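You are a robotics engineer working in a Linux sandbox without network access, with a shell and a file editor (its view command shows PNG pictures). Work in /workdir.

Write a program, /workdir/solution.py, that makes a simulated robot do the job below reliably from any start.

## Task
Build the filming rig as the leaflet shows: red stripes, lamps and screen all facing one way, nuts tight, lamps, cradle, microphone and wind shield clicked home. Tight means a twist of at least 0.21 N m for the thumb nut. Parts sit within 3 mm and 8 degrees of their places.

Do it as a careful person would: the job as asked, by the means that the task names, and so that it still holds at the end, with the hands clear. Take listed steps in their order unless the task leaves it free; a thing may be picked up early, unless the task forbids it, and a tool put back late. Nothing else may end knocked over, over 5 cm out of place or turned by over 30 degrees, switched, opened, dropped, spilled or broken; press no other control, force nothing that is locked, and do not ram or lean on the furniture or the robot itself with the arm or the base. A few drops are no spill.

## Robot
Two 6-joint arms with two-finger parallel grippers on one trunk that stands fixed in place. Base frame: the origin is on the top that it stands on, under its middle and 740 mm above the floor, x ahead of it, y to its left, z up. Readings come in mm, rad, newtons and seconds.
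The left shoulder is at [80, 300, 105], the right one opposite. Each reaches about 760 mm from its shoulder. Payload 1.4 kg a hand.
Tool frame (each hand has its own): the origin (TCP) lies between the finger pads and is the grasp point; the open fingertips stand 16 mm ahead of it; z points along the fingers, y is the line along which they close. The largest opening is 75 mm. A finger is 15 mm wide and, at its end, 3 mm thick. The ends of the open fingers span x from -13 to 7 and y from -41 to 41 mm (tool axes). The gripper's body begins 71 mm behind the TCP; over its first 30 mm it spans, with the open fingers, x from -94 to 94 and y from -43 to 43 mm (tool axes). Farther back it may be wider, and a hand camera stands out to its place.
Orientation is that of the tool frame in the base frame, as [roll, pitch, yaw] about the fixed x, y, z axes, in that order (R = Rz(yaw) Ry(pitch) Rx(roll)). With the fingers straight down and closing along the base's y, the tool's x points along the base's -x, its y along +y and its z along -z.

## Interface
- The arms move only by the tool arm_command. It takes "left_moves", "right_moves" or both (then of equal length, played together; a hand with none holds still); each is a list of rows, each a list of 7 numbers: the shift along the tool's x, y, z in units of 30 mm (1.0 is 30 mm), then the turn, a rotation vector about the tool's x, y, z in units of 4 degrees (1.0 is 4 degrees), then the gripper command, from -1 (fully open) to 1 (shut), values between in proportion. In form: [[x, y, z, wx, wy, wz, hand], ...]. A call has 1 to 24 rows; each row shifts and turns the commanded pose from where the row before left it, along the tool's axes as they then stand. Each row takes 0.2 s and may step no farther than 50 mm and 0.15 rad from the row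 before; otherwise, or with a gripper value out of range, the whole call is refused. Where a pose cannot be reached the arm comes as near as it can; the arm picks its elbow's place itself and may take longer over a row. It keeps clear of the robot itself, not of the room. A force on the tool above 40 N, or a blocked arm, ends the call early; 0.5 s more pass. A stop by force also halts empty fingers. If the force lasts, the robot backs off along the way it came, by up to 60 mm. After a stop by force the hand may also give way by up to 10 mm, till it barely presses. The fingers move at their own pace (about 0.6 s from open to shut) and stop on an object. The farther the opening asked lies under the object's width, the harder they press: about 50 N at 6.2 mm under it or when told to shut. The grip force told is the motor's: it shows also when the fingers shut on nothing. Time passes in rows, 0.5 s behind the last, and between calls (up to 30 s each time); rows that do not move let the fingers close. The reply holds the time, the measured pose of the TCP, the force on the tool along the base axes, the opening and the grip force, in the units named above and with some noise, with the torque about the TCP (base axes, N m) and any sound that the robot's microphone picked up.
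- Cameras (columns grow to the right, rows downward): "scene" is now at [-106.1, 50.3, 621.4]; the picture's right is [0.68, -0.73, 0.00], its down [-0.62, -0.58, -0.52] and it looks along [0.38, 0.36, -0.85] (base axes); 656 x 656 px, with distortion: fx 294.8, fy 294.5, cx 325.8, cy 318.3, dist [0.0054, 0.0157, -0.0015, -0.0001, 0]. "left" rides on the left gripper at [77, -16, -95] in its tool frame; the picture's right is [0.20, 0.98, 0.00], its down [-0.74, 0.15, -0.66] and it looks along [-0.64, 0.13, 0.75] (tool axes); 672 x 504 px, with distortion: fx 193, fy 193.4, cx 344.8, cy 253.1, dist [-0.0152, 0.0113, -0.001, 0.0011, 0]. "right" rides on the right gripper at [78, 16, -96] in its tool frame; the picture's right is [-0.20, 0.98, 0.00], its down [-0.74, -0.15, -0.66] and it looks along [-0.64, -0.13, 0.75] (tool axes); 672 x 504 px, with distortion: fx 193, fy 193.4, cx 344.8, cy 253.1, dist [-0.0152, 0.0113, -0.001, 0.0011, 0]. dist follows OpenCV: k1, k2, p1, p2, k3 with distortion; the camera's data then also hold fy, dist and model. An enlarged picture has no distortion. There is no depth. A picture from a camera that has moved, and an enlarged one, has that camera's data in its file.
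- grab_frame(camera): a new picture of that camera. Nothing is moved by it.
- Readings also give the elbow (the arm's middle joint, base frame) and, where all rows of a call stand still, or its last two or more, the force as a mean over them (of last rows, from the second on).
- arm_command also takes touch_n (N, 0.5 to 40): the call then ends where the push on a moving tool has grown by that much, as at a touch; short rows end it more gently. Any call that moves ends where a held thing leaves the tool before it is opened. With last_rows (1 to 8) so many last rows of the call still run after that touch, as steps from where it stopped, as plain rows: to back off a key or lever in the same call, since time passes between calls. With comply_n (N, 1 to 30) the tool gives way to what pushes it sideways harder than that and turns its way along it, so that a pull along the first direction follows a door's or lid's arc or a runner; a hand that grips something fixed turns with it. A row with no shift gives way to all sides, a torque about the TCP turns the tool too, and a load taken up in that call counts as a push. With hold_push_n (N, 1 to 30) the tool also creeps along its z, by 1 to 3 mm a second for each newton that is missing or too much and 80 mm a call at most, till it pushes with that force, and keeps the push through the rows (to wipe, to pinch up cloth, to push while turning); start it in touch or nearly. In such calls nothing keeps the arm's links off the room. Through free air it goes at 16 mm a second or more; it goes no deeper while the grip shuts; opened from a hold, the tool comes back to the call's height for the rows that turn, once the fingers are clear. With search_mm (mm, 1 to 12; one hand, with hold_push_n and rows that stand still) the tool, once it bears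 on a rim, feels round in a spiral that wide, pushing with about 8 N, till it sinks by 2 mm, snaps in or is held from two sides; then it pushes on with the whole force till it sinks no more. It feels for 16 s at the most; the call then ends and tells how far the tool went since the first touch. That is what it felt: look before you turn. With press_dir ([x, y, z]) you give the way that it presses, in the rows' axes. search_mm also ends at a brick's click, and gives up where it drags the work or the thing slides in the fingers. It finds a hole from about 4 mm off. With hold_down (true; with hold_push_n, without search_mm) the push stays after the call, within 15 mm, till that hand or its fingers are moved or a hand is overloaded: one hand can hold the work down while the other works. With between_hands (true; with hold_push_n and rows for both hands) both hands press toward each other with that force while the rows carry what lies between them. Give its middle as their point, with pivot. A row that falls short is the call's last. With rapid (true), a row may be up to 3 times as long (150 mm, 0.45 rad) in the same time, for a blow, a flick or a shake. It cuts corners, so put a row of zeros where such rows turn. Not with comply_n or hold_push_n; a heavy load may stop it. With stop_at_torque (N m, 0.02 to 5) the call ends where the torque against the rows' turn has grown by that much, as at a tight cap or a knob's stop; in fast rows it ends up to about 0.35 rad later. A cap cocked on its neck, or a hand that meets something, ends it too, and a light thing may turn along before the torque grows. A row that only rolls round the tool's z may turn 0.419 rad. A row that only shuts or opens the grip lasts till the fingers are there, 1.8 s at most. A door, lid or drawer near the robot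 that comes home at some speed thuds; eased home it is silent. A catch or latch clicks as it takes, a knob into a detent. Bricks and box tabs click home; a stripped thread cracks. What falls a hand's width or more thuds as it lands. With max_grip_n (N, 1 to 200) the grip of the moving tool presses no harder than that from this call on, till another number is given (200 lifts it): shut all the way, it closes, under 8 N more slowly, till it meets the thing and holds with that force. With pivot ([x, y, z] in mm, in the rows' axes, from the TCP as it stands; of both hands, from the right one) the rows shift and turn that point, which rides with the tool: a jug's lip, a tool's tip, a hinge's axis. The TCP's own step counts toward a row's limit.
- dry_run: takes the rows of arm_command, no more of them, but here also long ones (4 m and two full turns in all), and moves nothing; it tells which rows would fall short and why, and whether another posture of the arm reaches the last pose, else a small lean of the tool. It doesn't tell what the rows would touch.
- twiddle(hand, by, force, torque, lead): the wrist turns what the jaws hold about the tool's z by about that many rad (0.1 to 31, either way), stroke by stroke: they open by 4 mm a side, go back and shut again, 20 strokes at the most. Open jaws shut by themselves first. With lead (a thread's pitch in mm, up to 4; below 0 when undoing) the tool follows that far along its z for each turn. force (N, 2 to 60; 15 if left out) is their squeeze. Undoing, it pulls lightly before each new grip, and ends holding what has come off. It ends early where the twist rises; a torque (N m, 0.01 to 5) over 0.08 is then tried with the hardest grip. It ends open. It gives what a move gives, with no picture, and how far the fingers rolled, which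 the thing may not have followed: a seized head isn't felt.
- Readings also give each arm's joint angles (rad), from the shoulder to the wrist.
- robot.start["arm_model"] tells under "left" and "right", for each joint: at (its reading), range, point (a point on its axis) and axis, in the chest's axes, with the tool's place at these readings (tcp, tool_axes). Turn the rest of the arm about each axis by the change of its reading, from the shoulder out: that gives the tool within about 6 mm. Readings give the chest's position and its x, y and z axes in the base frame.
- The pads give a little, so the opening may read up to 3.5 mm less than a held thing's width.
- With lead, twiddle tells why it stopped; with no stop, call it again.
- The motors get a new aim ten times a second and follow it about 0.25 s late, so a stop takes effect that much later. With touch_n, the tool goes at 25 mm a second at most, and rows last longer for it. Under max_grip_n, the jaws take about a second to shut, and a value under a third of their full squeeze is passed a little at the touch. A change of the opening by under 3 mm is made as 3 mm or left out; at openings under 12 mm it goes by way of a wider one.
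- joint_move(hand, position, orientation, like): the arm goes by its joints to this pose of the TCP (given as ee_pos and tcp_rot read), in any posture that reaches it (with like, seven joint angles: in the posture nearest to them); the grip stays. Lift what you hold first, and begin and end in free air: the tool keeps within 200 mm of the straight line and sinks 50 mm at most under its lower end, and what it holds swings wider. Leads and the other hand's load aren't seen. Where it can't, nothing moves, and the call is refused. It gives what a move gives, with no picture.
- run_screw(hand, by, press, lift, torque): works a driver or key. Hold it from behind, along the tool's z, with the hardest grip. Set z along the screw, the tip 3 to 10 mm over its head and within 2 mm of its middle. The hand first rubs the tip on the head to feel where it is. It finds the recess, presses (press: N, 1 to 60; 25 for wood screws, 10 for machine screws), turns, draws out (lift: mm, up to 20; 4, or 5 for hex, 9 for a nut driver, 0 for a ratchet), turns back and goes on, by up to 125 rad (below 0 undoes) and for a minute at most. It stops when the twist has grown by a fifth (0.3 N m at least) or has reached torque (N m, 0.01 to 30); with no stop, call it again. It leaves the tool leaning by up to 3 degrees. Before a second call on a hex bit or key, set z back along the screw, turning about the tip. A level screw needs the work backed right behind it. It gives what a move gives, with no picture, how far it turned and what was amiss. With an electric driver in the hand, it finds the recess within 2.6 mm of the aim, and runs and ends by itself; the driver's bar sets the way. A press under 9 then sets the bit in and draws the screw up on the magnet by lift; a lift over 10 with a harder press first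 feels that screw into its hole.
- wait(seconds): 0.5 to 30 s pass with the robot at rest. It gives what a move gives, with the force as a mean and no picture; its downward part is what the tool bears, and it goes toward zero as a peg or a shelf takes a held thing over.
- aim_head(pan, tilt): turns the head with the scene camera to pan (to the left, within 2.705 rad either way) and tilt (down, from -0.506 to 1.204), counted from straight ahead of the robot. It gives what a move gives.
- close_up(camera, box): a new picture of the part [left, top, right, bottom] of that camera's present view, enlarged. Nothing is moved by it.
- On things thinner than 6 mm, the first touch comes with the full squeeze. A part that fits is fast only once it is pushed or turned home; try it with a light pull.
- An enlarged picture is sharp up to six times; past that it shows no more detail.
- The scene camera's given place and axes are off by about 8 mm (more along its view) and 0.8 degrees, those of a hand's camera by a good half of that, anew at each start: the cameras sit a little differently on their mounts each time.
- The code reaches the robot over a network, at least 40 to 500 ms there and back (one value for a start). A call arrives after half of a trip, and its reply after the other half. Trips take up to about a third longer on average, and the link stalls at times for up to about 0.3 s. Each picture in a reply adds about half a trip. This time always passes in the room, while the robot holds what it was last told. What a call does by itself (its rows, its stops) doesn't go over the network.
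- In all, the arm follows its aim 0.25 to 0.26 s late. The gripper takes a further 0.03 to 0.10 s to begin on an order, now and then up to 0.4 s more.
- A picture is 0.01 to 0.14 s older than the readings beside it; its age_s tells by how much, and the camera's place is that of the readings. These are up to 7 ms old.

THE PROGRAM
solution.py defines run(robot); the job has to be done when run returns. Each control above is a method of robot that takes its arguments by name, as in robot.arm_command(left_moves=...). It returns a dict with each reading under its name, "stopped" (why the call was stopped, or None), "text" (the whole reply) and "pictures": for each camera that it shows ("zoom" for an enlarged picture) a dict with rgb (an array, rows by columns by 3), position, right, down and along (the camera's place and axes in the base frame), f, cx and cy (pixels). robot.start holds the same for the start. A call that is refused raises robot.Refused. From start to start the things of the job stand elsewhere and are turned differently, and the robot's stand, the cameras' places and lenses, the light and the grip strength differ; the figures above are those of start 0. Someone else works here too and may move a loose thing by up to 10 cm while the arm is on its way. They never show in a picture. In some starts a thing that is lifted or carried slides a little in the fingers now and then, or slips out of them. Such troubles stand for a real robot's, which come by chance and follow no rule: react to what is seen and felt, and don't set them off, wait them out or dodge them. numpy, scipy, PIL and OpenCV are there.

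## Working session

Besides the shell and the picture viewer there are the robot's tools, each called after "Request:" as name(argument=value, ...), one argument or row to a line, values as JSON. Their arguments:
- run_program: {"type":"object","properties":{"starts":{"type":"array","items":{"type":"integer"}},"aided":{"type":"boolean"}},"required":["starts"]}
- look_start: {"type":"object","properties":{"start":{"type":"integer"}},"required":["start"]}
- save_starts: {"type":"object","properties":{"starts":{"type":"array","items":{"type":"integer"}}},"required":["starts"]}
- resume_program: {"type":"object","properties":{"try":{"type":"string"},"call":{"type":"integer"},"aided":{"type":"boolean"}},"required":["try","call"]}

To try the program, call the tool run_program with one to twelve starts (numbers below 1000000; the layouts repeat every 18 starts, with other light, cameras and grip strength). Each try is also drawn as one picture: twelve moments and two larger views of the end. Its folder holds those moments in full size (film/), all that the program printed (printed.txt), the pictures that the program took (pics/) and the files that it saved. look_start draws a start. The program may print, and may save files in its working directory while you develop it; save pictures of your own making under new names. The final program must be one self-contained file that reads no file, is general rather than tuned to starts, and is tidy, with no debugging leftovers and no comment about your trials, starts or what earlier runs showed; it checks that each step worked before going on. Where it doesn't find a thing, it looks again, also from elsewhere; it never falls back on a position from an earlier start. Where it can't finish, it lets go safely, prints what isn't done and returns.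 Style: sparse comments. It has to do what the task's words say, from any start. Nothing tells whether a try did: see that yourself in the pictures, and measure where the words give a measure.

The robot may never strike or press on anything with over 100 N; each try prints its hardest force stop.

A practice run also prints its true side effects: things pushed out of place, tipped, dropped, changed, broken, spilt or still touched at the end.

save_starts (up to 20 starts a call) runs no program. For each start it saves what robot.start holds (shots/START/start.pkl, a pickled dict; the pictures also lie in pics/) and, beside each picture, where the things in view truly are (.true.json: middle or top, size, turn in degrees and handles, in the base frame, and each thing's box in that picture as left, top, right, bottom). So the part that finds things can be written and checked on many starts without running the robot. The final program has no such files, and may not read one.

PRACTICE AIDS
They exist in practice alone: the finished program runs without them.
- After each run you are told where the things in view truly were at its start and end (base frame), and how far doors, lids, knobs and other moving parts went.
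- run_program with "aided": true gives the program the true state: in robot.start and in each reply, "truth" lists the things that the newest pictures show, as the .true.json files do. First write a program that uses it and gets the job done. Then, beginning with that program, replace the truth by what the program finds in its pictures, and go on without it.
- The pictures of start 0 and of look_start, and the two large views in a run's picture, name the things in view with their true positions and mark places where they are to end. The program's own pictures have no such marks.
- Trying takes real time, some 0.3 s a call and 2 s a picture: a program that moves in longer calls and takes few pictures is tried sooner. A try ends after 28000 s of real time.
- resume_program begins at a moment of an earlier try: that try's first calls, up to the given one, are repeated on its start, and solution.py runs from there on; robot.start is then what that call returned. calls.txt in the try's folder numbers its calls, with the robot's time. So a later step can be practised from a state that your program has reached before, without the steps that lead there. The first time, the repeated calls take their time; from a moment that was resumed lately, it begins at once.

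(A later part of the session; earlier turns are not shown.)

```bash
cd /workdir && cat src/70_*.py
```

```text
MEETING = frame((300, 40, 50), yaw=-30)     # where the phone changes hands
PITCH = 1.25


class Seat:
    """Where a part is to end, on the thing that takes it."""

    def __init__(self, body, parent, place):
        self.body, self.parent, self.place, self.part = body, parent, place, PARTS[body.kind]
        self.turn, self.arm, self.grasp, self.clicked = 0, None, None, False

    @property
    def local(self):
        return frame(self.place, yaw=self.turn)

    @property
    def pose(self):
        return self.parent.pose @ self.local

    def offset(self):
        """How far the part is off to the side where it enters, and how high it is."""
        T = inv(self.pose) @ self.body.pose
        return np.r_[apply(T, EZ * max(0, self.part.entry - T[2, 3]))[:2], T[2, 3]]

    def goal(self, arm, height, aside=(0, 0)):
        """The tool's pose that holds the part at a height over the seat."""
        pose = self.pose @ frame((*aside, height)) @ inv(self.body.local)
        mouth = apply(self.pose, (*aside, max(height, self.part.entry)))
        return arm.leaned(pose, mouth, self.pose[:3, 1] if self.body.kind in ("bar", "phone") else None)


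class Builder(Scene):
    def steps(self):
        base, bar, lamps = self.base, self.bar, self.lamps
        yield Seat(self.remote, base, (*BRACKET, 12))
        yield Seat(self.microphone, base, (*SOCKET, 14))
        yield Seat(self.shield, self.microphone, (0, 0, 57))
        yield from (Seat(tube, base, (*post, 12)) for tube, post in zip(self.tubes, POSTS))
        yield Seat(bar, base, (-40, 0, 92))
        yield from (Seat(nut, base, (*post, 106)) for nut, post in zip(self.nuts, POSTS))
        yield Seat(self.cradle, bar, (0, 0, 2))
        yield from (Seat(lamp, bar, (0, y, 2)) for lamp, y in zip(lamps, (135, -135)))
        yield from (Seat(battery, lamp, (-16.5, 0, 34)) for battery, lamp in zip(self.batteries, lamps))
        yield from (Seat(filter_, lamp, (12.4, 0, 26)) for filter_, lamp in zip(self.filters, lamps))
        yield Seat(self.phone, self.cradle, (0, 0, 40))

    def install(self, seat):
        body = seat.body
        for tries_left in reversed(range(6)):
            try:
                if not self.holder(body) and body.parent is not seat.parent:
                    self.fetch(seat)
                if arm := self.holder(body):
                    seat.arm = arm
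                    self.set_in(arm, seat)
                return self.finish(seat)
            except Trouble as trouble:
                if not tries_left:
                    raise
                print(f"Trying the {body.kind} again: {trouble}")
                self.recover(seat)

    def recover(self, seat):
        for arm in self.eyes:
            if seat.body.parent is arm.tool and arm.gap < 0.5 * seat.grasp.width:
                raise Trouble(f"the {seat.body.kind} has slipped out")
        if not self.holder(seat.body):
            self.left.grip(min(75, max(self.left.gap, seat.grasp.width) + 8) if seat.grasp else 75)
        self.back_off(self.holder(seat.body) or self.left, 40)

    def back_off(self, arm, rise):
        arm.trim = np.zeros(6)
        arm.move(arm.leaned(shifted(arm.pose, rise * EZ), arm.pose[:3, 3] + rise * EZ), step=6)

    # Picking up

    def fetch(self, seat):
        body = seat.body

        def plan(arm):
            seat.turn = 0
            seat.grasp, seat.turn = choose_grasp(arm, body, seat.part, body.pose, seat.pose)
            return seat.grasp

        self.locate(seat.parent.root)
        try:
            self.pick(self.left, body, plan)
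        except OutOfReach:
            if body.kind == "nut":
                self.bring_near(seat)
                self.pick(self.left, body, plan)
            else:
                self.calibrate_right()
                self.hand_over(seat) if body.kind == "phone" else self.pick(self.right, body, plan)

    def pick(self, arm, body, plan):
        """Looks from above the planned grasp, planning anew while the part is not where it was thought."""
        for _ in range(5):
            self.locate(body.root)
            self.make_way(arm)
            grasp, planned = plan(arm), body.pose
            clear = body.top - grasp.pose[2, 3] + 18
            arm.aim_fingers(grasp.width + 16)
            above = shifted(planned @ grasp.pose, (clear + 12) * EZ)
            arm.travel(arm.leaned(above, above[:3, 3]))
            self.look(arm)
            if not body.root.misses and norm(between(planned, body.pose)[:3]) < 12:
                above = shifted(body.pose @ grasp.pose, (clear + 3) * EZ)
                arm.move(arm.leaned(above, above[:3, 3]))
                arm.learn()
                self.close_look(arm, body)
                if not body.root.misses and norm(between(planned, body.pose)[3:]) < 8 * DEG:
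                    break
        else:
            raise Trouble(f"the {body.kind} is not seen clearly")
        rise = 18 + (20 - body.pose[2, 3] if body.parent else 10)
        self.seize(arm, body, grasp, 4 * EZ)
        self.back_off(arm, rise)
        self.look(arm)

    def seize(self, arm, body, grasp, short):
        """Stops short of the grasp for a last look, and shuts the fingers on the part."""
        arm.move(shifted(body.pose @ grasp.pose, short))
        arm.learn()
        self.close_look(arm, body)
        if not self.sees(arm, body):
            body.root.misses += body.parent is None
            raise Trouble(f"the {body.kind} is not between the fingers")
        arm.settle(body.pose @ grasp.pose, within=1, tries=2)
        give = 8 * PARTS[body.kind].soft
        arm.grip(grasp.width - give if give else 0)
        if not -4 - give < arm.gap - grasp.width < 2 or arm.squeeze < 1.5:
            raise Trouble(f"the fingers missed the {body.kind}")
        self.take_hold(arm, body, grasp)

    def take_hold(self, arm, body, grasp):
        """The pads centre the part between them and set it square."""
        world = self.world
        world.attach(body, arm.tool)
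        world.loosen(body, (0.3, 3, 0.3), (4, 0.7, 4), arm.pose)
        R = arm.pose[:3, :3]
        miss = between(body.pose @ grasp.pose, arm.pose)
        rows = world.relative(body, arm.tool, arm.pose[:3, 3])
        ways = np.array([np.r_[R[:, 1], 0, 0, 0], np.r_[0, 0, 0, R[:, 0]], np.r_[0, 0, 0, R[:, 2]]])
        world.measure(ways @ rows, ways @ miss, (0.2, 0.4 * DEG, 0.4 * DEG))

    def bring_near(self, seat):
        """Fetches a nut with a leaning hand and sets it down where the hand can stand upright."""
        arm, body = self.left, seat.body
        spot = self.free_spot(arm, body)

        def plan(_):
            nonlocal spot
            seat.grasp, turn = choose_grasp(arm, body, FAR_NUT, body.pose, spot)
            spot = spot @ frame(yaw=turn)
            return seat.grasp

        self.pick(arm, body, plan)
        self.set_down(arm, body, spot)

    def set_down(self, arm, body, spot):
        goal = spot @ inv(body.local)
        arm.travel(shifted(goal, 25 * EZ))
        arm.move(shifted(goal, 6 * EZ))
        arm.learn()
        arm.move(shifted(goal, -EZ), step=3)
        self.world.put(body, None, frame(body.pose[:3, 3] * (1, 1, 0), yaw=yaw_of(body.pose)), (2, 2, 0), (0, 0, 2))
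        arm.grip(arm.gap + 14)
        self.back_off(arm, 30)

    def hand_over(self, seat):
        """Passes the phone to the right hand, for a rig that stands too close to the left arm."""
        body, left, right = seat.body, self.left, self.right
        taken = choose_grasp(right, body, PHONE_TAKEN, MEETING, seat.pose)[0]

        def plan(_):
            right.tool.local = MEETING @ taken.pose
            try:
                seat.grasp = choose_grasp(left, body, PHONE_GIVEN, body.pose, MEETING)[0]
            finally:
                right.tool.local = right.tool_at(right.q)
            return seat.grasp

        self.pick(left, body, plan)
        left.travel(MEETING @ inv(body.local))
        self.look(left)
        right.aim_fingers(30)
        right.travel(body.pose @ shifted(taken.pose, -65 * EY))
        self.look(right)
        right.move(body.pose @ shifted(taken.pose, -42 * EY))
        right.learn()
        self.close_look(right, body)
        self.seize(right, body, taken, -4 * body.pose[:3, 1])
        seat.grasp = taken
        left.grip(30)
        left.move(shifted(left.pose, 50 * body.pose[:3, 1] + 10 * EZ))
        self.make_way(right)
        self.look(right)

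    # Setting in

    def set_in(self, arm, seat):
        body, part, grasp = seat.body, seat.part, seat.grasp
        arm.heard = ""
        arm.travel(seat.goal(arm, part.entry + part.rim + 14))
        self.look(arm)
        for attempt in range(5):
            self.line_up(arm, seat)
            if self.lower(arm, seat, 2.5 + attempt / 2):
                break
        else:
            raise Trouble(f"the {body.kind} does not go in")
        if body.kind == "nut":
            self.swing(arm, seat, -70, 6)
            return self.leave_nut(arm, seat)
        for force in () if grasp.drop else (12, 19, 25, 30, 34) if part.clicks and not part.soft else (4,):
            arm.move(seat.goal(arm, max(0, seat.offset()[2] - 2)), push=force, at=seat.pose[:3, 3])
            if "snap" in arm.heard:
                break
        arm.move(seat.goal(arm, seat.offset()[2]))
        seat.clicked = "snap" in arm.heard
        self.world.put(body, seat.parent, seat.local, (0.3, 0.3, 0.5), 0.7)
        arm.grip(grasp.width + 10)
        self.back_off(arm, body.top - grasp.pose[2, 3] + 26 - grasp.drop)
        self.look(arm)

    def line_up(self, arm, seat):
        top = seat.part.entry + seat.part.rim
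        for height in (top + 7, top + 4):
            arm.move(seat.goal(arm, height), step=6)
            arm.learn()
            self.close_look(arm, seat.body, height - seat.part.entry + 5)
        for _ in range(4):
            arm.move(seat.goal(arm, top + 2))
            arm.learn()
            if norm(seat.offset()[:2]) < 0.7:
                break

    def lower(self, arm, seat, reach):
        """Lowers a part step by step, feeling round in a spiral wherever it is held up."""
        end = seat.grasp.drop + 2 * seat.part.clicks
        while (height := seat.offset()[2]) > end + 3:
            goal = max(end - 2, height - 11)
            arm.move(seat.goal(arm, goal), step=2.5)
            if (height := seat.offset()[2]) > max(goal + 4, end + 3):
                turn = np.arange(1, 25) * np.pi / 4 + 2 * reach
                spiral = np.r_[np.linspace(0.5, reach, 21), 2, 1, 0] * [np.cos(turn), np.sin(turn)]
                arm.follow([seat.goal(arm, height - 4, aside) for aside in spiral.T])
                arm.move(seat.goal(arm, max(end - 2, height - 7)), step=2.5)
                if seat.offset()[2] > max(height - 2.5, end + 3):
                    return False
        return True

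    def inspect(self, arm, seat):
        """Sees that a part is home."""
        body = seat.body
        self.world.loosen(body, (0.8, 0.8, 6), (1.5, 1.5, 0))
        self.close_look(arm, body, -8)
        print("INSPECT", body.kind, seat.offset().round(1), round(lean_of(body.pose), 1))
        if not self.sees(arm, body) or seat.offset()[2] > 3:
            raise Trouble(f"the {body.kind} is not home")
        self.world.put(body, seat.parent, seat.local, (0.3, 0.3, 0.3), 0.7)

    def finish(self, seat):
        if seat.body.kind == "nut":
            return self.screw_down(seat.arm, seat)
        if seat.part.clicks and not seat.clicked:
            self.press_on(seat.arm, seat, (8, 13, 19, 25, 31))
            if not seat.clicked:
                raise Trouble(f"the {seat.body.kind} does not click home")
        with suppress(Trouble): self.inspect(seat.arm, seat)

    def press_on(self, arm, seat, forces):
        """Presses on top of a part with the shut fingers, harder each time, till it clicks."""
        top = seat.body.top
        arm.grip(8)
        pose = seat.pose @ shifted(seat.grasp.pose, top * EZ - apply(seat.grasp.pose, 16 * EZ))
        arm.settle(shifted(pose, 10 * EZ), within=1.5)
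        arm.move(pose, step=3)
        arm.heard = ""
        for force in forces:
            arm.move(pose, push=force, at=apply(pose, 16 * EZ))
            if "snap" in arm.heard:
                seat.clicked = True
                break
        arm.move(shifted(pose, 15 * EZ))
        self.look(arm)

    # The nuts; headings count from the line between the arm's foot and the post

    def over_nut(self, arm, seat, heading, height):
        at = seat.pose[:3, 3] + (height + 19) * EZ
        return arm.leaned(tool_pose(at, arm.bearing(at) + heading, 0), at - 10 * EZ)

    def swing(self, arm, seat, heading, height, **options):
        """Turns the hand about the post, ending at a height of the nut over its seat."""
        now = arm.tool_at(arm.target)
        start = wrap(np.arctan2(-now[0, 1], now[1, 1]) / DEG - arm.bearing(seat.pose[:3, 3])), now[2, 3] - seat.pose[2, 3] - 19
        path = np.linspace(start, (heading, height), int(abs(heading - start[0]) / 7.5) + 2)[1:]
        arm.follow([self.over_nut(arm, seat, *step) for step in path], **options)

    def leave_nut(self, arm, seat):
        nut = seat.body
        self.world.put(nut, seat.parent, frame(seat.place + seat.offset()[2] * EZ, yaw=yaw_of(inv(seat.parent.pose) @ nut.pose)),
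                       (0.2, 0.2, 1), (0.3, 0.3, 8))
        arm.grip(42)

    def regrip(self, arm, seat, heading):
        """Turns the open hand back, sees how high the nut is, and grips it there."""
        self.swing(arm, seat, heading, seat.offset()[2])
        self.close_look(arm, seat.body, 8)
        height = np.clip(seat.offset()[2], 0, 9)
        if norm(between(arm.pose, self.over_nut(arm, seat, heading, height))[:3]) > 2.5:
            arm.move(self.over_nut(arm, seat, heading, height))
        arm.grip(0)
        if abs(arm.gap - 29) > 2:
            raise Trouble("the fingers missed the nut")
        self.world.attach(seat.body, arm.tool)
        return height

    def screw_down(self, arm, seat):
        """Turns a nut down its post, stroke by stroke, till it is tight."""
        arm.trim = np.zeros(6)
        for _ in range(30):
            height = self.regrip(arm, seat, 75)
            try:
                self.swing(arm, seat, -75, height - PITCH * 150 / 360, stop_at_torque=0.3)
                resists = arm.twist(-EZ, seat.pose[:3, 3]) > 0.4
            except Trouble:
                resists = True
            self.leave_nut(arm, seat)
            if resists and self.tighten(arm, seat):
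                self.back_off(arm, 35)
                return
        raise Trouble("the nut does not come tight")

    def tighten(self, arm, seat):
        """Turns on in small steps till the twist is ample, or stays high while the pads slip."""
        height, twists = self.regrip(arm, seat, 45), []
        for heading in range(40, -45, -5):
            self.swing(arm, seat, heading, height)
            twists.append(arm.twist(-EZ, seat.pose[:3, 3]))
            if tight := twists[-1] > 0.7 or sum(twist > 0.47 for twist in twists) > 4:
                break
        arm.move(arm.pose)
        self.leave_nut(arm, seat)
        if tight and height > 2.5:
            raise Trouble("the nut jams above the bar")
        return tight

    def park(self):
        for arm in (self.right, self.left):
            if norm(between(arm.pose, arm.home)[:3]) > 40:
                arm.travel(arm.home)


def run(robot):
    builder = Builder(robot)
    to_do = list(builder.steps())
    try:
        builder.survey()
        while to_do:
            builder.install(to_do[0])
            to_do.pop(0)
    except Trouble as trouble:
        print(f"Stopped: {trouble}. Not in place: {', '.join(seat.body.kind for seat in to_do)}.")
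    builder.park()
```

```bash
cd /workdir && cat dev.py solution.py plan_t.py
```

```text
"""Dev harness: logs replies, draws fits, compares with truth."""
import sys,os,pickle,time,traceback
sys.path.insert(0,'/workdir')
import core
from core import *
np.set_printoptions(precision=2,suppress=True,linewidth=190)
class Proxy:
    def __init__(s,robot): s._r=robot; s.start=robot.start; s.Refused=robot.Refused; s.n=0; s.log=[]; s.truth={}; s.npic=0; s.times={}; s.note(robot.start)
    def note(s,r):
        if r.get('truth'): s.last_truth=r['truth']
    def __getattr__(s,k):
        if k.startswith('_'): raise AttributeError(k)
        f=getattr(s._r,k)
        def call(**kw):
            s.n+=1; t=time.time(); r=f(**kw); s.note(r); s.times[k]=s.times.get(k,np.zeros(2))+(1,time.time()-t)
            if r.get('pictures'): s.npic+=1
            s.log.append((k,kw,r))
            if r.get('stopped') : print(f'   [{s.n}] STOP',r['stopped'])
            for key in r:
                if 'sound' in key or 'heard' in key: print(f'   [{s.n}] SOUND',key,r[key])
            return r
        return call
class Replay:
    class Refused(Exception): pass
    def __init__(s,path): s.start,s.rec=pickle.load(open(path,'rb')); s.i=0
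    def __getattr__(s,k):
        if k.startswith('_'): raise AttributeError(k)
        def call(**kw):
            if s.i>=len(s.rec): raise SystemExit('end of log')
            kk,_,r=s.rec[s.i]; s.i+=1
            if kk!=k: raise SystemExit(f'diverged at {s.i}: {k} vs {kk}')
            return r
        return call
def overlay(world,view,bodies,s=1):
    im=(255*np.clip(view.rgb*0.8,0,1)**(1/1.4)).astype('u1')
    if s!=1: im=cv2.resize(im,None,fx=s,fy=s,interpolation=cv2.INTER_CUBIC)
    bl=[b for b in world.known() if b is not view.camera]
    if bodies:
        e=Edges(view,bodies,bl,most=4000)
        if len(e.uv):
            e.measure(np.full(len(e.uv),4.)); ag=e.match(np.zeros(len(e.uv)),np.maximum(1.0,0.4*view.f[0]/e.depth))[1]
            for (u,v),a in zip((e.uv+.5)*s-.5,ag):
                cv2.circle(im,(int(u*16),int(v*16)),11,(0,255,0) if a>.3 else (255,0,255),-1,cv2.LINE_AA,4)
    return im
STATE={'view':None,'R':None,'world':None,'out':'.','verbose':True}
def flush():
    v=STATE['view']
    if v is not None:
        w=STATE['world']
        im=overlay(w,v,[b for b in w.known() if b.kind not in('camera','tool')])
        cv2.imwrite(f"{STATE['out']}/ov{v.n:04d}.jpg",im[:,:,::-1],[1,90]); STATE['view']=None
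def hook(R):
    STATE['R']=R
    if getattr(core,'_hooked',0): return
    core._hooked=1
    pic=Eye.picture
    def picture(s,*a,**k):
        flush(); v=pic(s,*a,**k); v.n=STATE['R'].n; STATE['view']=v; STATE['world']=s.world; return v
    Eye.picture=picture
    take=Arm.take
    def take2(s,r): flush(); take(s,r)
    Arm.take=take2
    play=Arm.play
    def play2(s,*a,**k):
        try: play(s,*a,**k)
        finally:
            seat=STATE.get('seat'); who='/'.join(f.name for f in traceback.extract_stack()[-4:-1])
            held=seat is not None and seat.body.parent is s.tool and norm(seat.offset())<130
            print(f'  [{STATE["R"].n}] t{s.reply["time_s"]:.0f} {who} at',s.pose[:3,3].round(),'F',np.round(s.reply[s.side+'_force']),'gap',s.gap,s.squeeze,*(('OFF',seat.offset().round(1),(between(seat.pose,seat.body.pose)[3:]/DEG).round(1)) if held else ()),*extra(s.reply))
    Arm.play=play2
    fit=Eye.fit
    def fit2(s,view,bodies,*a,**k):
        b=bodies[0]; rel=inv(view.pose)@b.pose; t=time.time(); r=fit(s,view,bodies,*a,**k)
        d=between(b.pose,view.pose@rel)
        seat=STATE.get('seat')
        if r==r and (STATE['verbose']>1 or r<.45 or seat is not None and b in (seat.body.root,seat.body,seat.parent.root)): print(f'   [{getattr(view,"n",0)}] fit {b.kind}+{len(bodies)-1} {r:.2f} moved {-d[:3].round(1)} {norm(d[3:])/DEG:.1f}deg {time.time()-t:.1f}s')
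        return r
    Eye.fit=fit2
    agreement=Eye.agreement
    def agreement2(s,view,body):
        r=agreement(s,view,body); print(f'   [{getattr(view,"n",0)}] agreement {body.kind} {r:.2f}'); return r
    Eye.agreement=agreement2
    twist=Arm.twist
    def twist2(s,*a):
        r=twist(s,*a); print(f'      twist {r:.2f} torque',s.reply[s.side+'_torque']); return r
    Arm.twist=twist2
    find=Eye.find
    def find2(s,view,body,*a,**k):
        t=time.time(); r=find(s,view,body,*a,**k)
        if r or STATE['verbose']>1: print(f'   [{getattr(view,"n",0)}] find {body.kind} {r}',body.pose[:3,3].round() if r else '',round(yaw_of(body.pose)) if r else '',f'{time.time()-t:.1f}s')
        return r
    Eye.find=find2
def save(R,name='log.pkl'):
    flush(); pickle.dump((R.start,R.log),open(name,'wb'))
def report(B):
    for l in B.world.limbs: print('errors',l.errors[0]/DEG,l.errors[1]/DEG,l.errors[3]*[1,1,1,57,57,57],l.camera.local[:3,3])
    T=inv(B.base.pose) if B.base.local is not None else np.eye(4)
    for b in B.standing(): print('  ',b.kind,None if b.local is None else ((T@b.pose)[:3,3].round(1),float(round(yaw_of(T@b.pose),1))))
def quiet():
    STATE['stdout']=sys.stdout; sys.stdout=open('dev.txt','w',buffering=1)
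def loud(*a):
    print(*a)
    if STATE.get('stdout') is not None: print(*a,file=STATE['stdout'])
class Pk(pickle.Pickler):
    def persistent_id(s,o):
        if isinstance(o,Proxy): return 'robot'
        if isinstance(o,Shape):
            for k,v in SHAPES.items():
                if v is o: return k
def checkpoint(B,tag):
    flush(); R=STATE['R']
    with open(f'ck{R.n:04d}.pkl','wb') as f: Pk(f).dump(B)
    print(f'== [{R.n}] t={max(a.reply["time_s"] for a in B.world.limbs):.0f} {tag}')
def restore(R,run,n):
    import glob
    u=pickle.Unpickler(open(glob.glob(f'/workdir/runs/{run}*')[0]+f'/ck{n:04d}.pkl','rb')) if False else None
    class U(pickle.Unpickler):
        def persistent_load(s,k): return R if k=='robot' else SHAPES[k]
    R.n=n
    return U(open(glob.glob(f'/workdir/runs/{run}*')[0]+f'/ck{n:04d}.pkl','rb')).load()
def extra(r): return [l for l in r['text'].split('\n') if l and not l.startswith(('left_','right_','chest','head','time','left joints','right joints','truth'))]
def st(a,tag=''):
    print(f'  [{STATE["R"].n}] t{a.reply["time_s"]:.0f} {tag} read',a.read[:3,3].round(1),'lead',between(a.read,a.aim)[:3].round(1),'F',a.reply[a.side+'_force'],'gap',a.gap,*extra(a.reply))
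def rel(body,seat):
    d=between(seat,body.pose); return d[:3].round(2),(d[3:]/DEG).round(1)
def offline(run,n):
    """Builder from checkpoint n with a replay of the later calls."""
    import glob
    d=glob.glob(f'/workdir/runs/{run}*')[0]; rp=Replay(d+'/log.pkl'); R=Proxy(rp)
    first=int(open(d+'/first.txt').read()) if os.path.exists(d+'/first.txt') else 0
    os.makedirs('/tmp/ov',exist_ok=True); STATE['out']='/tmp/ov'; hook(R)
    B=restore(R,run,n); rp.i=n-first
    return B,R
def feed(B,R,upto,look=None):
    """Feeds logged replies to the world without planning; look(view) is called for each picture."""
    rp=R._r
    while R.n<upto and rp.i<len(rp.rec):
        k,kw,r=rp.rec[rp.i]; a=B.right if ('right_moves' in kw or kw.get('camera')=='right' or kw.get('hand')=='right') else B.left
        if k in('grab_frame','close_up'):
            (look or B.look)(a,None if k=='grab_frame' else np.zeros((1,3)))
        else: a.take(getattr(R,k)(**kw))
import sys; sys.path.insert(0,'/workdir')
from dev import *
NAMES={'remote':'shutter remote','microphone':'stick microphone','shield':'wind shield','tube':'spacer tube','bar':'cross bar','nut':'thumb nut','cradle':'phone cradle','lamp':'video lamp','battery':'battery pack','filter':'warm filter','phone':'smartphone'}
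def run(robot):
    quiet(); R=Proxy(robot); hook(R); t0=time.time(); lost=[]
    try:
        B=Builder(R); B.survey(); report(B); checkpoint(B,'survey')
        for k,seat in enumerate(B.steps()):
            STATE['seat']=seat
            if seat.parent in lost or B.bar in lost: lost.append(seat.body); continue
            try: B.install(seat); checkpoint(B,f'{k} {seat.body.kind} done')
            except Trouble as e:
                if 'slipped' not in str(e): raise
                b=seat.body; a=B.holder(b); at=b.pose; checkpoint(B,f'{k} {b.kind} SLIP')
                B.world.put(b,None,None,0,0); B.back_off(a,30); a.grip(60); 
                B.standing=lambda f=Scene.standing: [x for x in f(B) if x not in lost]
                lost.append(b); B.look_from_above(a,*at[:2,3],a.bearing(at[:3,3]))
                loud('SLIP',k,b.kind,R.n,at[:3,3].round(),[(t['centre'],t.get('size'),t['yaw']) for t in R.last_truth if t['name']==NAMES[b.kind]])
                del B.standing; B.world.bodies=[x for x in B.world.bodies if x is not b]
        B.park(); report(B); loud('finished')
    except Exception:
        loud(traceback.format_exc()[-200:])
    loud('calls',R.n,'pics',R.npic,'real',round(time.time()-t0))
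    save(R)
import sys;sys.path.insert(0,'/workdir')
from dev import *
import json
def setup(n,off=None):
    d=pickle.load(open(f'/workdir/shots/{n}/start.pkl','rb'))
    class F:
        start=d
    B=Builder(F);T={}
    for t in json.load(open(f'/workdir/shots/{n}/pics/000_scene.true.json'))['things']: T.setdefault(t['name'],[]).append(frame([*t['centre'][:2],0],yaw=t['yaw']-90))
    B.base.local=T['rig base'][0];B.bar.local=T['cross bar'][0];B.remote.local=T['shutter remote'][0]
    for b,t in zip(B.nuts,T['thumb nut']*2): b.local=t
    B.trays[1].local=T['phone cradle'][0]@frame([5,0,0]);a,b=T['battery pack'];B.trays[0].local=frame((a[:3,3]+b[:3,3])/2,a[:3,:3])@frame([-10,0,0])
    B.shield.local=frame((B.remote.local[:3,3]+B.base.local[:3,3]+[80,-130,0])/2)
    if off is not None: B.left.errors[0]=np.array(off)*DEG
    return B
hd=lambda T:round(np.arctan2(-T[0,1],T[1,1])/DEG)
def show(w,b,P,start,end):
    t=time.time(); g,turn=choose_grasp(w,b,P,start,end);G=g.pose
    Tp=end@frame(yaw=turn)@G;q=w.joints_for([start@G,Tp,shifted(Tp,EZ*(P.entry+3))])
    if VERB or w.side=='right' and b.kind!='phone' or b.kind in KINDS: print(f'  {w.side[0]} {b.kind:10s}',G[:3,3].round(),'drop',g.drop,'head',hd(start@G),hd(Tp),'tilt',round(np.arcsin(-G[2,0])/DEG),'room',w.chain.room(q).round(),'self',w.chain.self_gap(q).round(),'roll',(q[:2,5]/DEG).round(),f'{time.time()-t:.1f}s')
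    return g
VERB='-v' in sys.argv; KINDS=[a for a in sys.argv if a in PARTS]
if __name__=='__main__':
  for a in [x for x in sys.argv[1:] if ':' in x]:
    n,off=map(int,a.split(':'));B=setup(n,(0,0,0,off,0,0) if off<10 else np.random.default_rng(off+100*n).normal(size=6)*(2,1.5,1.5,2.5,2,2));w=B.left;print('start',a,B.base.local[:3,3])
    for s in B.steps():
        b=s.body
        try:
            try: show(w,b,s.part,b.pose,s.pose)
            except OutOfReach:
                if b.kind=='nut':
                    spot=B.free_spot(w,b); show(w,b,FAR_NUT,b.pose,spot); b.local=spot; show(w,b,s.part,b.pose,s.pose)
                elif b.kind=='phone':
                    g=show(B.right,b,PHONE_TAKEN,MEETING,s.pose); B.right.tool.local=MEETING@g.pose; show(w,b,PHONE_GIVEN,b.pose,MEETING)
                else: show(B.right,b,s.part,b.pose,s.pose)
        except Trouble as e: print('  FAIL',e)
        b.parent,b.local=s.parent,s.local
```

```bash
cd /workdir && ls runs | tail -12; for f in runs/023*/dev.txt; do grep -A1 -h INSPECT $f | grep -v '^--' | awk '/INSPECT/{printf "%s ", $0; next} {print $NF}' ; done | sort -k2,2 | awk '{k=$2; $1="";$2=""; a[k]=a[k] " |" $0} END{for(k in a) print k, a[k]}' | sed 's/  */ /g' | cut -c1-420; cat st.py
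```

```text
022_start2
022_start3
022_start4
022_start8
023_start0
023_start1
023_start11
023_start2
023_start3
023_start4
023_start7
023_start8
battery | [-0.2 -0. -0.1] 0.5 0.86 | [-0.7 0.3 0.4] 0.2 0.83 | [-0.7 -0.4 0.6] 0.1 0.70 | [-0.9 0.2 0.4] 0.4 0.84 | [-0.9 -0.4 0.4] 0.4 0.84 | [-1. 0.1 0.3] 0.4 0.82 | [-1. 0.3 1.1] 0.4 0.75 | [-1.3 0.2 0.8] 0.3 0.83 | [-1.3 0.3 0.4] 0.7 0.83 | [-1.3 -0.4 0.7] 0.7 0.82
cradle | [ 0. -0.2 0.4] 0.5 0.85 | [ 0.1 -0. 0.2] 0.5 0.90 | [ 0.2 0.2 -0.1] 0.1 0.87 | [ 0.2 -0.5 0.7] 0.6 0.89 | [ 0.3 0.5 -0.1] 0.3 0.91 | [-0.3 -0.7 1.7] 1.1 0.95 | [0.7 0.1 0.1] 0.5 0.79
phone | [ 0.1 -0.1 1. ] 0.9 0.95 | [ 0.1 -0.5 1.2] 0.9 0.80 | [ 0.5 0. -0.3] 0.8 0.87 | [-0. -0.3 -0.5] 0.5 0.87
remote | [ 0.2 0.5 -1.7] 0.5 0.84 | [ 0.5 -0.4 2.3] 1.1 0.76 | [-0. 0.6 0.9] 2.0 0.82 | [-0.3 -0.4 1. ] 0.5 0.83 | [-0.4 0.4 1.8] 1.3 0.81 | [-0.7 -0.3 1.7] 0.6 0.82 | [0.2 0.8 0.1] 1.5 0.82 | [0.3 0.6 0. ] 1.6 0.85
shield | [ 0.3 -0.1 0.8] 0.8 0.94 | [ 0.3 -0.2 1.5] 0.7 0.95 | [ 0.4 -0. 1.5] 0.9 0.95 | [ 0.5 -0.2 1.4] 0.9 0.96 | [-0. -0.2 1.8] 0.3 0.93 | [-0. -0.4 1.6] 0.8 0.96 | [-0.4 -0.2 1.8] 0.6 0.95
microphone | [-0.1 -0.3 0.3] 0.2 0.90 | [-0.2 -0.6 0.9] 0.2 0.92 | [-0.2 -1.1 2.2] 0.5 0.91 | [-0.3 -0.6 1.1] 0.1 0.92 | [-0.4 -0. 1.3] 0.8 0.93 | [-0.5 -0.2 1.5] 0.4 0.91 | [-0.8 0.1 1.3] 0.2 0.92 | [-0.9 -0.2 2. ] 0.4 0.92
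tube | [ 0.1 3.6 -1.4] 1.6 0.88 | [ 0.2 -0.8 0.4] 0.5 0.92 | [ 0.5 2.3 -1.2] 1.3 0.91 | [ 0.7 -0.7 -0.2] 0.3 0.90 | [ 1.8 1.6 -0.7] 1.3 0.91 | [-0. 0.2 0.6] 0.1 0.86 | [-0.1 0. 0.4] 0.3 0.85 | [-0.2 0.2 0.9] 0.1 0.84 | [-0.2 -1.5 0.3] 0.7 0.90 | [-0.4 -0.7 0.1] 0.6 0.91 | [-0.5 -0.7 1.4] 0.5 0.78 | [-0.6 -0.9 -0.3] 0.6 0.93 | [-0.7 2.3 -0.4] 1.2 0.88 | [-0.9 -0.3 0.6] 0.3 0.90
lamp | [ 0.1 -0. 0.8] 0.1 0.90 | [-0.1 0.1 0.9] 0.1 0.90 | [-0.2 0.1 1.1] 0.1 0.90 | [-0.2 -0. 0.8] 0.1 0.89 | [-0.3 0.1 0.6] 0.1 0.90 | [-0.3 0.2 0.9] 0.2 0.73 | [-0.3 -0.1 1.1] 0.2 0.90 | [-0.4 0.1 1.3] 0.2 0.92 | [-0.6 0.3 1.4] 0.1 0.89 | [0. 0.3 0.5] 0.2 0.73 | [0.1 0.1 0.3] 0.2 0.89 | [0.4 0.2 0.9] 0.2 0.72
filter | [ 0.2 -0.2 -0.2] 0.3 0.86 | [ 0.6 0.4 -0.7] 0.8 0.90 | [ 0.7 0.2 -0.1] 0.6 0.86 | [ 0.7 -0.1 -0. ] 0.6 0.88 | [-0. 0.2 -0.1] 0.3 0.71 | [-0. 0.6 -0.1] 0.1 0.93 | [-0.5 -0.3 0.2] 0.7 0.86 | [-0.6 0.1 -0.5] 0.7 0.77 | [-0.8 -0.1 -0. ] 0.9 0.74
bar | [ 0.1 0.6 -1.1] 0.8 0.90 | [ 0.3 -1. 0.8] 0.3 0.90 | [ 0.4 0.5 -0.6] 0.6 0.93 | [-0.4 0.8 -1.2] 0.6 0.93 | [-0.5 0.7 -1.5] 0.6 0.95 | [-0.5 1.4 -0.7] 0.4 0.94 | [-0.8 0.2 0. ] 0.3 0.92
import sys,glob,re,numpy as np,collections
S=collections.defaultdict(list)
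for pat in sys.argv[1:]:
  for d in sorted(glob.glob(f'runs/{pat}')):
    who=''
    for l in open(d+'/dev.txt'):
        if m:=re.match(r'\s*\[\d+\] t\d+ (\S+) at',l): who=m.group(1).split('/'); who=next((w for w in who if w not in('install','fetch','move','follow')),who[0])
        if m:=re.match(r'\s*\[(\d+)\] fit (\w+)\+(\d+) ([\d.]+)',l): S['fit',m.group(2)].append(float(m.group(4)))
        if m:=re.match(r'\s*\[(\d+)\] agreement (\w+) ([\d.]+)',l): S['agree',m.group(2),who=='seize'].append(float(m.group(3)))
for k in sorted(S): print(k,len(S[k]),np.percentile(S[k],[0,3,10,25,50,90]).round(2))
```

```bash
cd /workdir && grep -h 'seize/grip' runs/023*/dev.txt | sed 's/.*gap//' | awk '{print $1}' | sort -n | tr '\n' ' '; python3 st.py '023*' | head -50
```

```text
0.0 0.0 0.0 0.0 0.0 0.0 8.2 8.2 8.2 8.3 10.8 11.1 19.0 19.1 19.1 19.1 19.2 19.2 20.2 20.2 20.3 20.3 20.4 20.4 20.4 20.5 20.5 20.6 20.6 20.6 20.6 20.8 20.8 20.8 20.8 20.9 20.9 20.9 21.0 21.0 24.3 24.8 24.8 24.8 26.0 26.4 26.4 26.5 26.5 26.7 26.7 26.9 26.9 27.6 27.8 27.8 27.8 27.9 27.9 28.0 28.0 28.1 28.1 28.1 28.1 28.1 28.1 28.1 28.1 28.2 29.0 29.0 29.0 29.2 29.2 29.2 29.2 29.3 34.9 34.9 35.0 35.0 35.0 35.1 35.1 35.1 35.2 35.7 35.7 35.8 35.8 35.9 35.9 35.9 44.7 44.8 44.8 44.9 44.9 44.9 44.9 44.9 45.1 53.4 53.4 53.5 53.5 53.5 53.5 53.5 53.5 53.5 53.6 53.6 53.6 53.6 53.6 58.8 ('agree', 'bar', False) 7 [0.9  0.9  0.9  0.91 0.93 0.94]
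('agree', 'bar', True) 7 [0.82 0.82 0.82 0.83 0.85 0.87]
('agree', 'battery', False) 10 [0.7  0.71 0.74 0.82 0.83 0.84]
('agree', 'battery', True) 12 [0.17 0.24 0.42 0.8  0.82 0.84]
('agree', 'cradle', False) 7 [0.79 0.8  0.83 0.86 0.89 0.93]
('agree', 'cradle', True) 7 [0.78 0.78 0.79 0.8  0.82 0.85]
('agree', 'filter', False) 9 [0.71 0.72 0.73 0.77 0.86 0.91]
('agree', 'filter', True) 9 [0.74 0.74 0.75 0.77 0.87 0.94]
('agree', 'lamp', False) 12 [0.72 0.72 0.73 0.85 0.9  0.9 ]
('agree', 'lamp', True) 14 [0.84 0.84 0.84 0.85 0.86 0.89]
('agree', 'microphone', False) 8 [0.9  0.9  0.91 0.91 0.92 0.92]
('agree', 'microphone', True) 8 [0.81 0.82 0.83 0.84 0.86 0.88]
('agree', 'nut', True) 16 [0.85 0.87 0.9  0.91 0.92 0.92]
('agree', 'phone', False) 4 [0.8  0.81 0.82 0.85 0.87 0.93]
('agree', 'phone', True) 10 [0.36 0.36 0.37 0.43 0.58 0.9 ]
('agree', 'remote', False) 8 [0.76 0.77 0.8  0.82 0.82 0.84]
('agree', 'remote', True) 8 [0.7  0.7  0.71 0.73 0.74 0.75]
('agree', 'shield', False) 7 [0.93 0.93 0.94 0.94 0.95 0.96]
('agree', 'shield', True) 14 [0.9  0.9  0.9  0.92 0.93 0.94]
('agree', 'tube', False) 14 [0.78 0.8  0.84 0.86 0.9  0.92]
('agree', 'tube', True) 14 [0.87 0.87 0.88 0.88 0.9  0.94]
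('fit', 'bar') 59 [0.23 0.64 0.73 0.76 0.79 0.83]
('fit', 'base') 951 [0.3  0.62 0.66 0.71 0.77 0.88]
('fit', 'battery') 54 [0.42 0.53 0.7  0.73 0.77 0.85]
('fit', 'cradle') 38 [0.64 0.65 0.69 0.7  0.73 0.76]
('fit', 'filter') 38 [0.66 0.68 0.78 0.82 0.87 0.92]
('fit', 'lamp') 58 [0.31 0.38 0.49 0.71 0.78 0.83]
('fit', 'microphone') 34 [0.62 0.65 0.67 0.74 0.8  0.84]
('fit', 'nut') 111 [0.13 0.79 0.82 0.86 0.88 0.92]
('fit', 'phone') 16 [0.76 0.77 0.78 0.82 0.85 0.94]
('fit', 'remote') 58 [0.63 0.64 0.66 0.69 0.73 0.84]
('fit', 'shield') 70 [0.5  0.53 0.56 0.73 0.88 0.94]
('fit', 'tray') 252 [0.01 0.22 0.36 0.69 0.77 0.86]
('fit', 'tube') 64 [0.7  0.74 0.77 0.82 0.86 0.91]
```

```bash
cd /workdir && grep -H 'seize/grip' runs/023*/dev.txt | grep 'gap 0.0' | cut -c1-220; grep -h 'agreement phone' runs/023*/dev.txt | tr '\n' ' '
```

```text
runs/023_start2/dev.txt:  [732] t1303 pick/seize/grip at [109. 642.  49.] F [-0. -1.  0.] gap 0.0 45.4
runs/023_start2/dev.txt:  [752] t1346 pick/seize/grip at [ 85. 629.  53.] F [-0.  1.  1.] gap 0.0 45.1
runs/023_start2/dev.txt:  [770] t1386 pick/seize/grip at [ 88. 630.  56.] F [ 0. -1. -0.] gap 0.0 44.9
runs/023_start2/dev.txt:  [788] t1425 pick/seize/grip at [ 88. 632.  55.] F [ 1. -0.  0.] gap 0.0 44.5
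runs/023_start2/dev.txt:  [806] t1465 pick/seize/grip at [ 89. 632.  56.] F [-0. -1. -0.] gap 0.0 45.9
runs/023_start2/dev.txt:  [824] t1506 pick/seize/grip at [ 88. 631.  55.] F [-0. -1.  0.] gap 0.0 45.0
   [714] agreement phone 0.94    [735] agreement phone 0.95    [679] agreement phone 0.87    [703] agreement phone 0.87    [827] agreement phone 0.83    [848] agreement phone 0.80    [729] agreement phone 0.52    [749] agreement phone 0.64    [767] agreement phone 0.36    [785] agreement phone 0.43    [803] agreement phone 0.43    [821] agreement phone 0.37    [608] agreement phone 0.89    [632] agreement phone 0.87 
```

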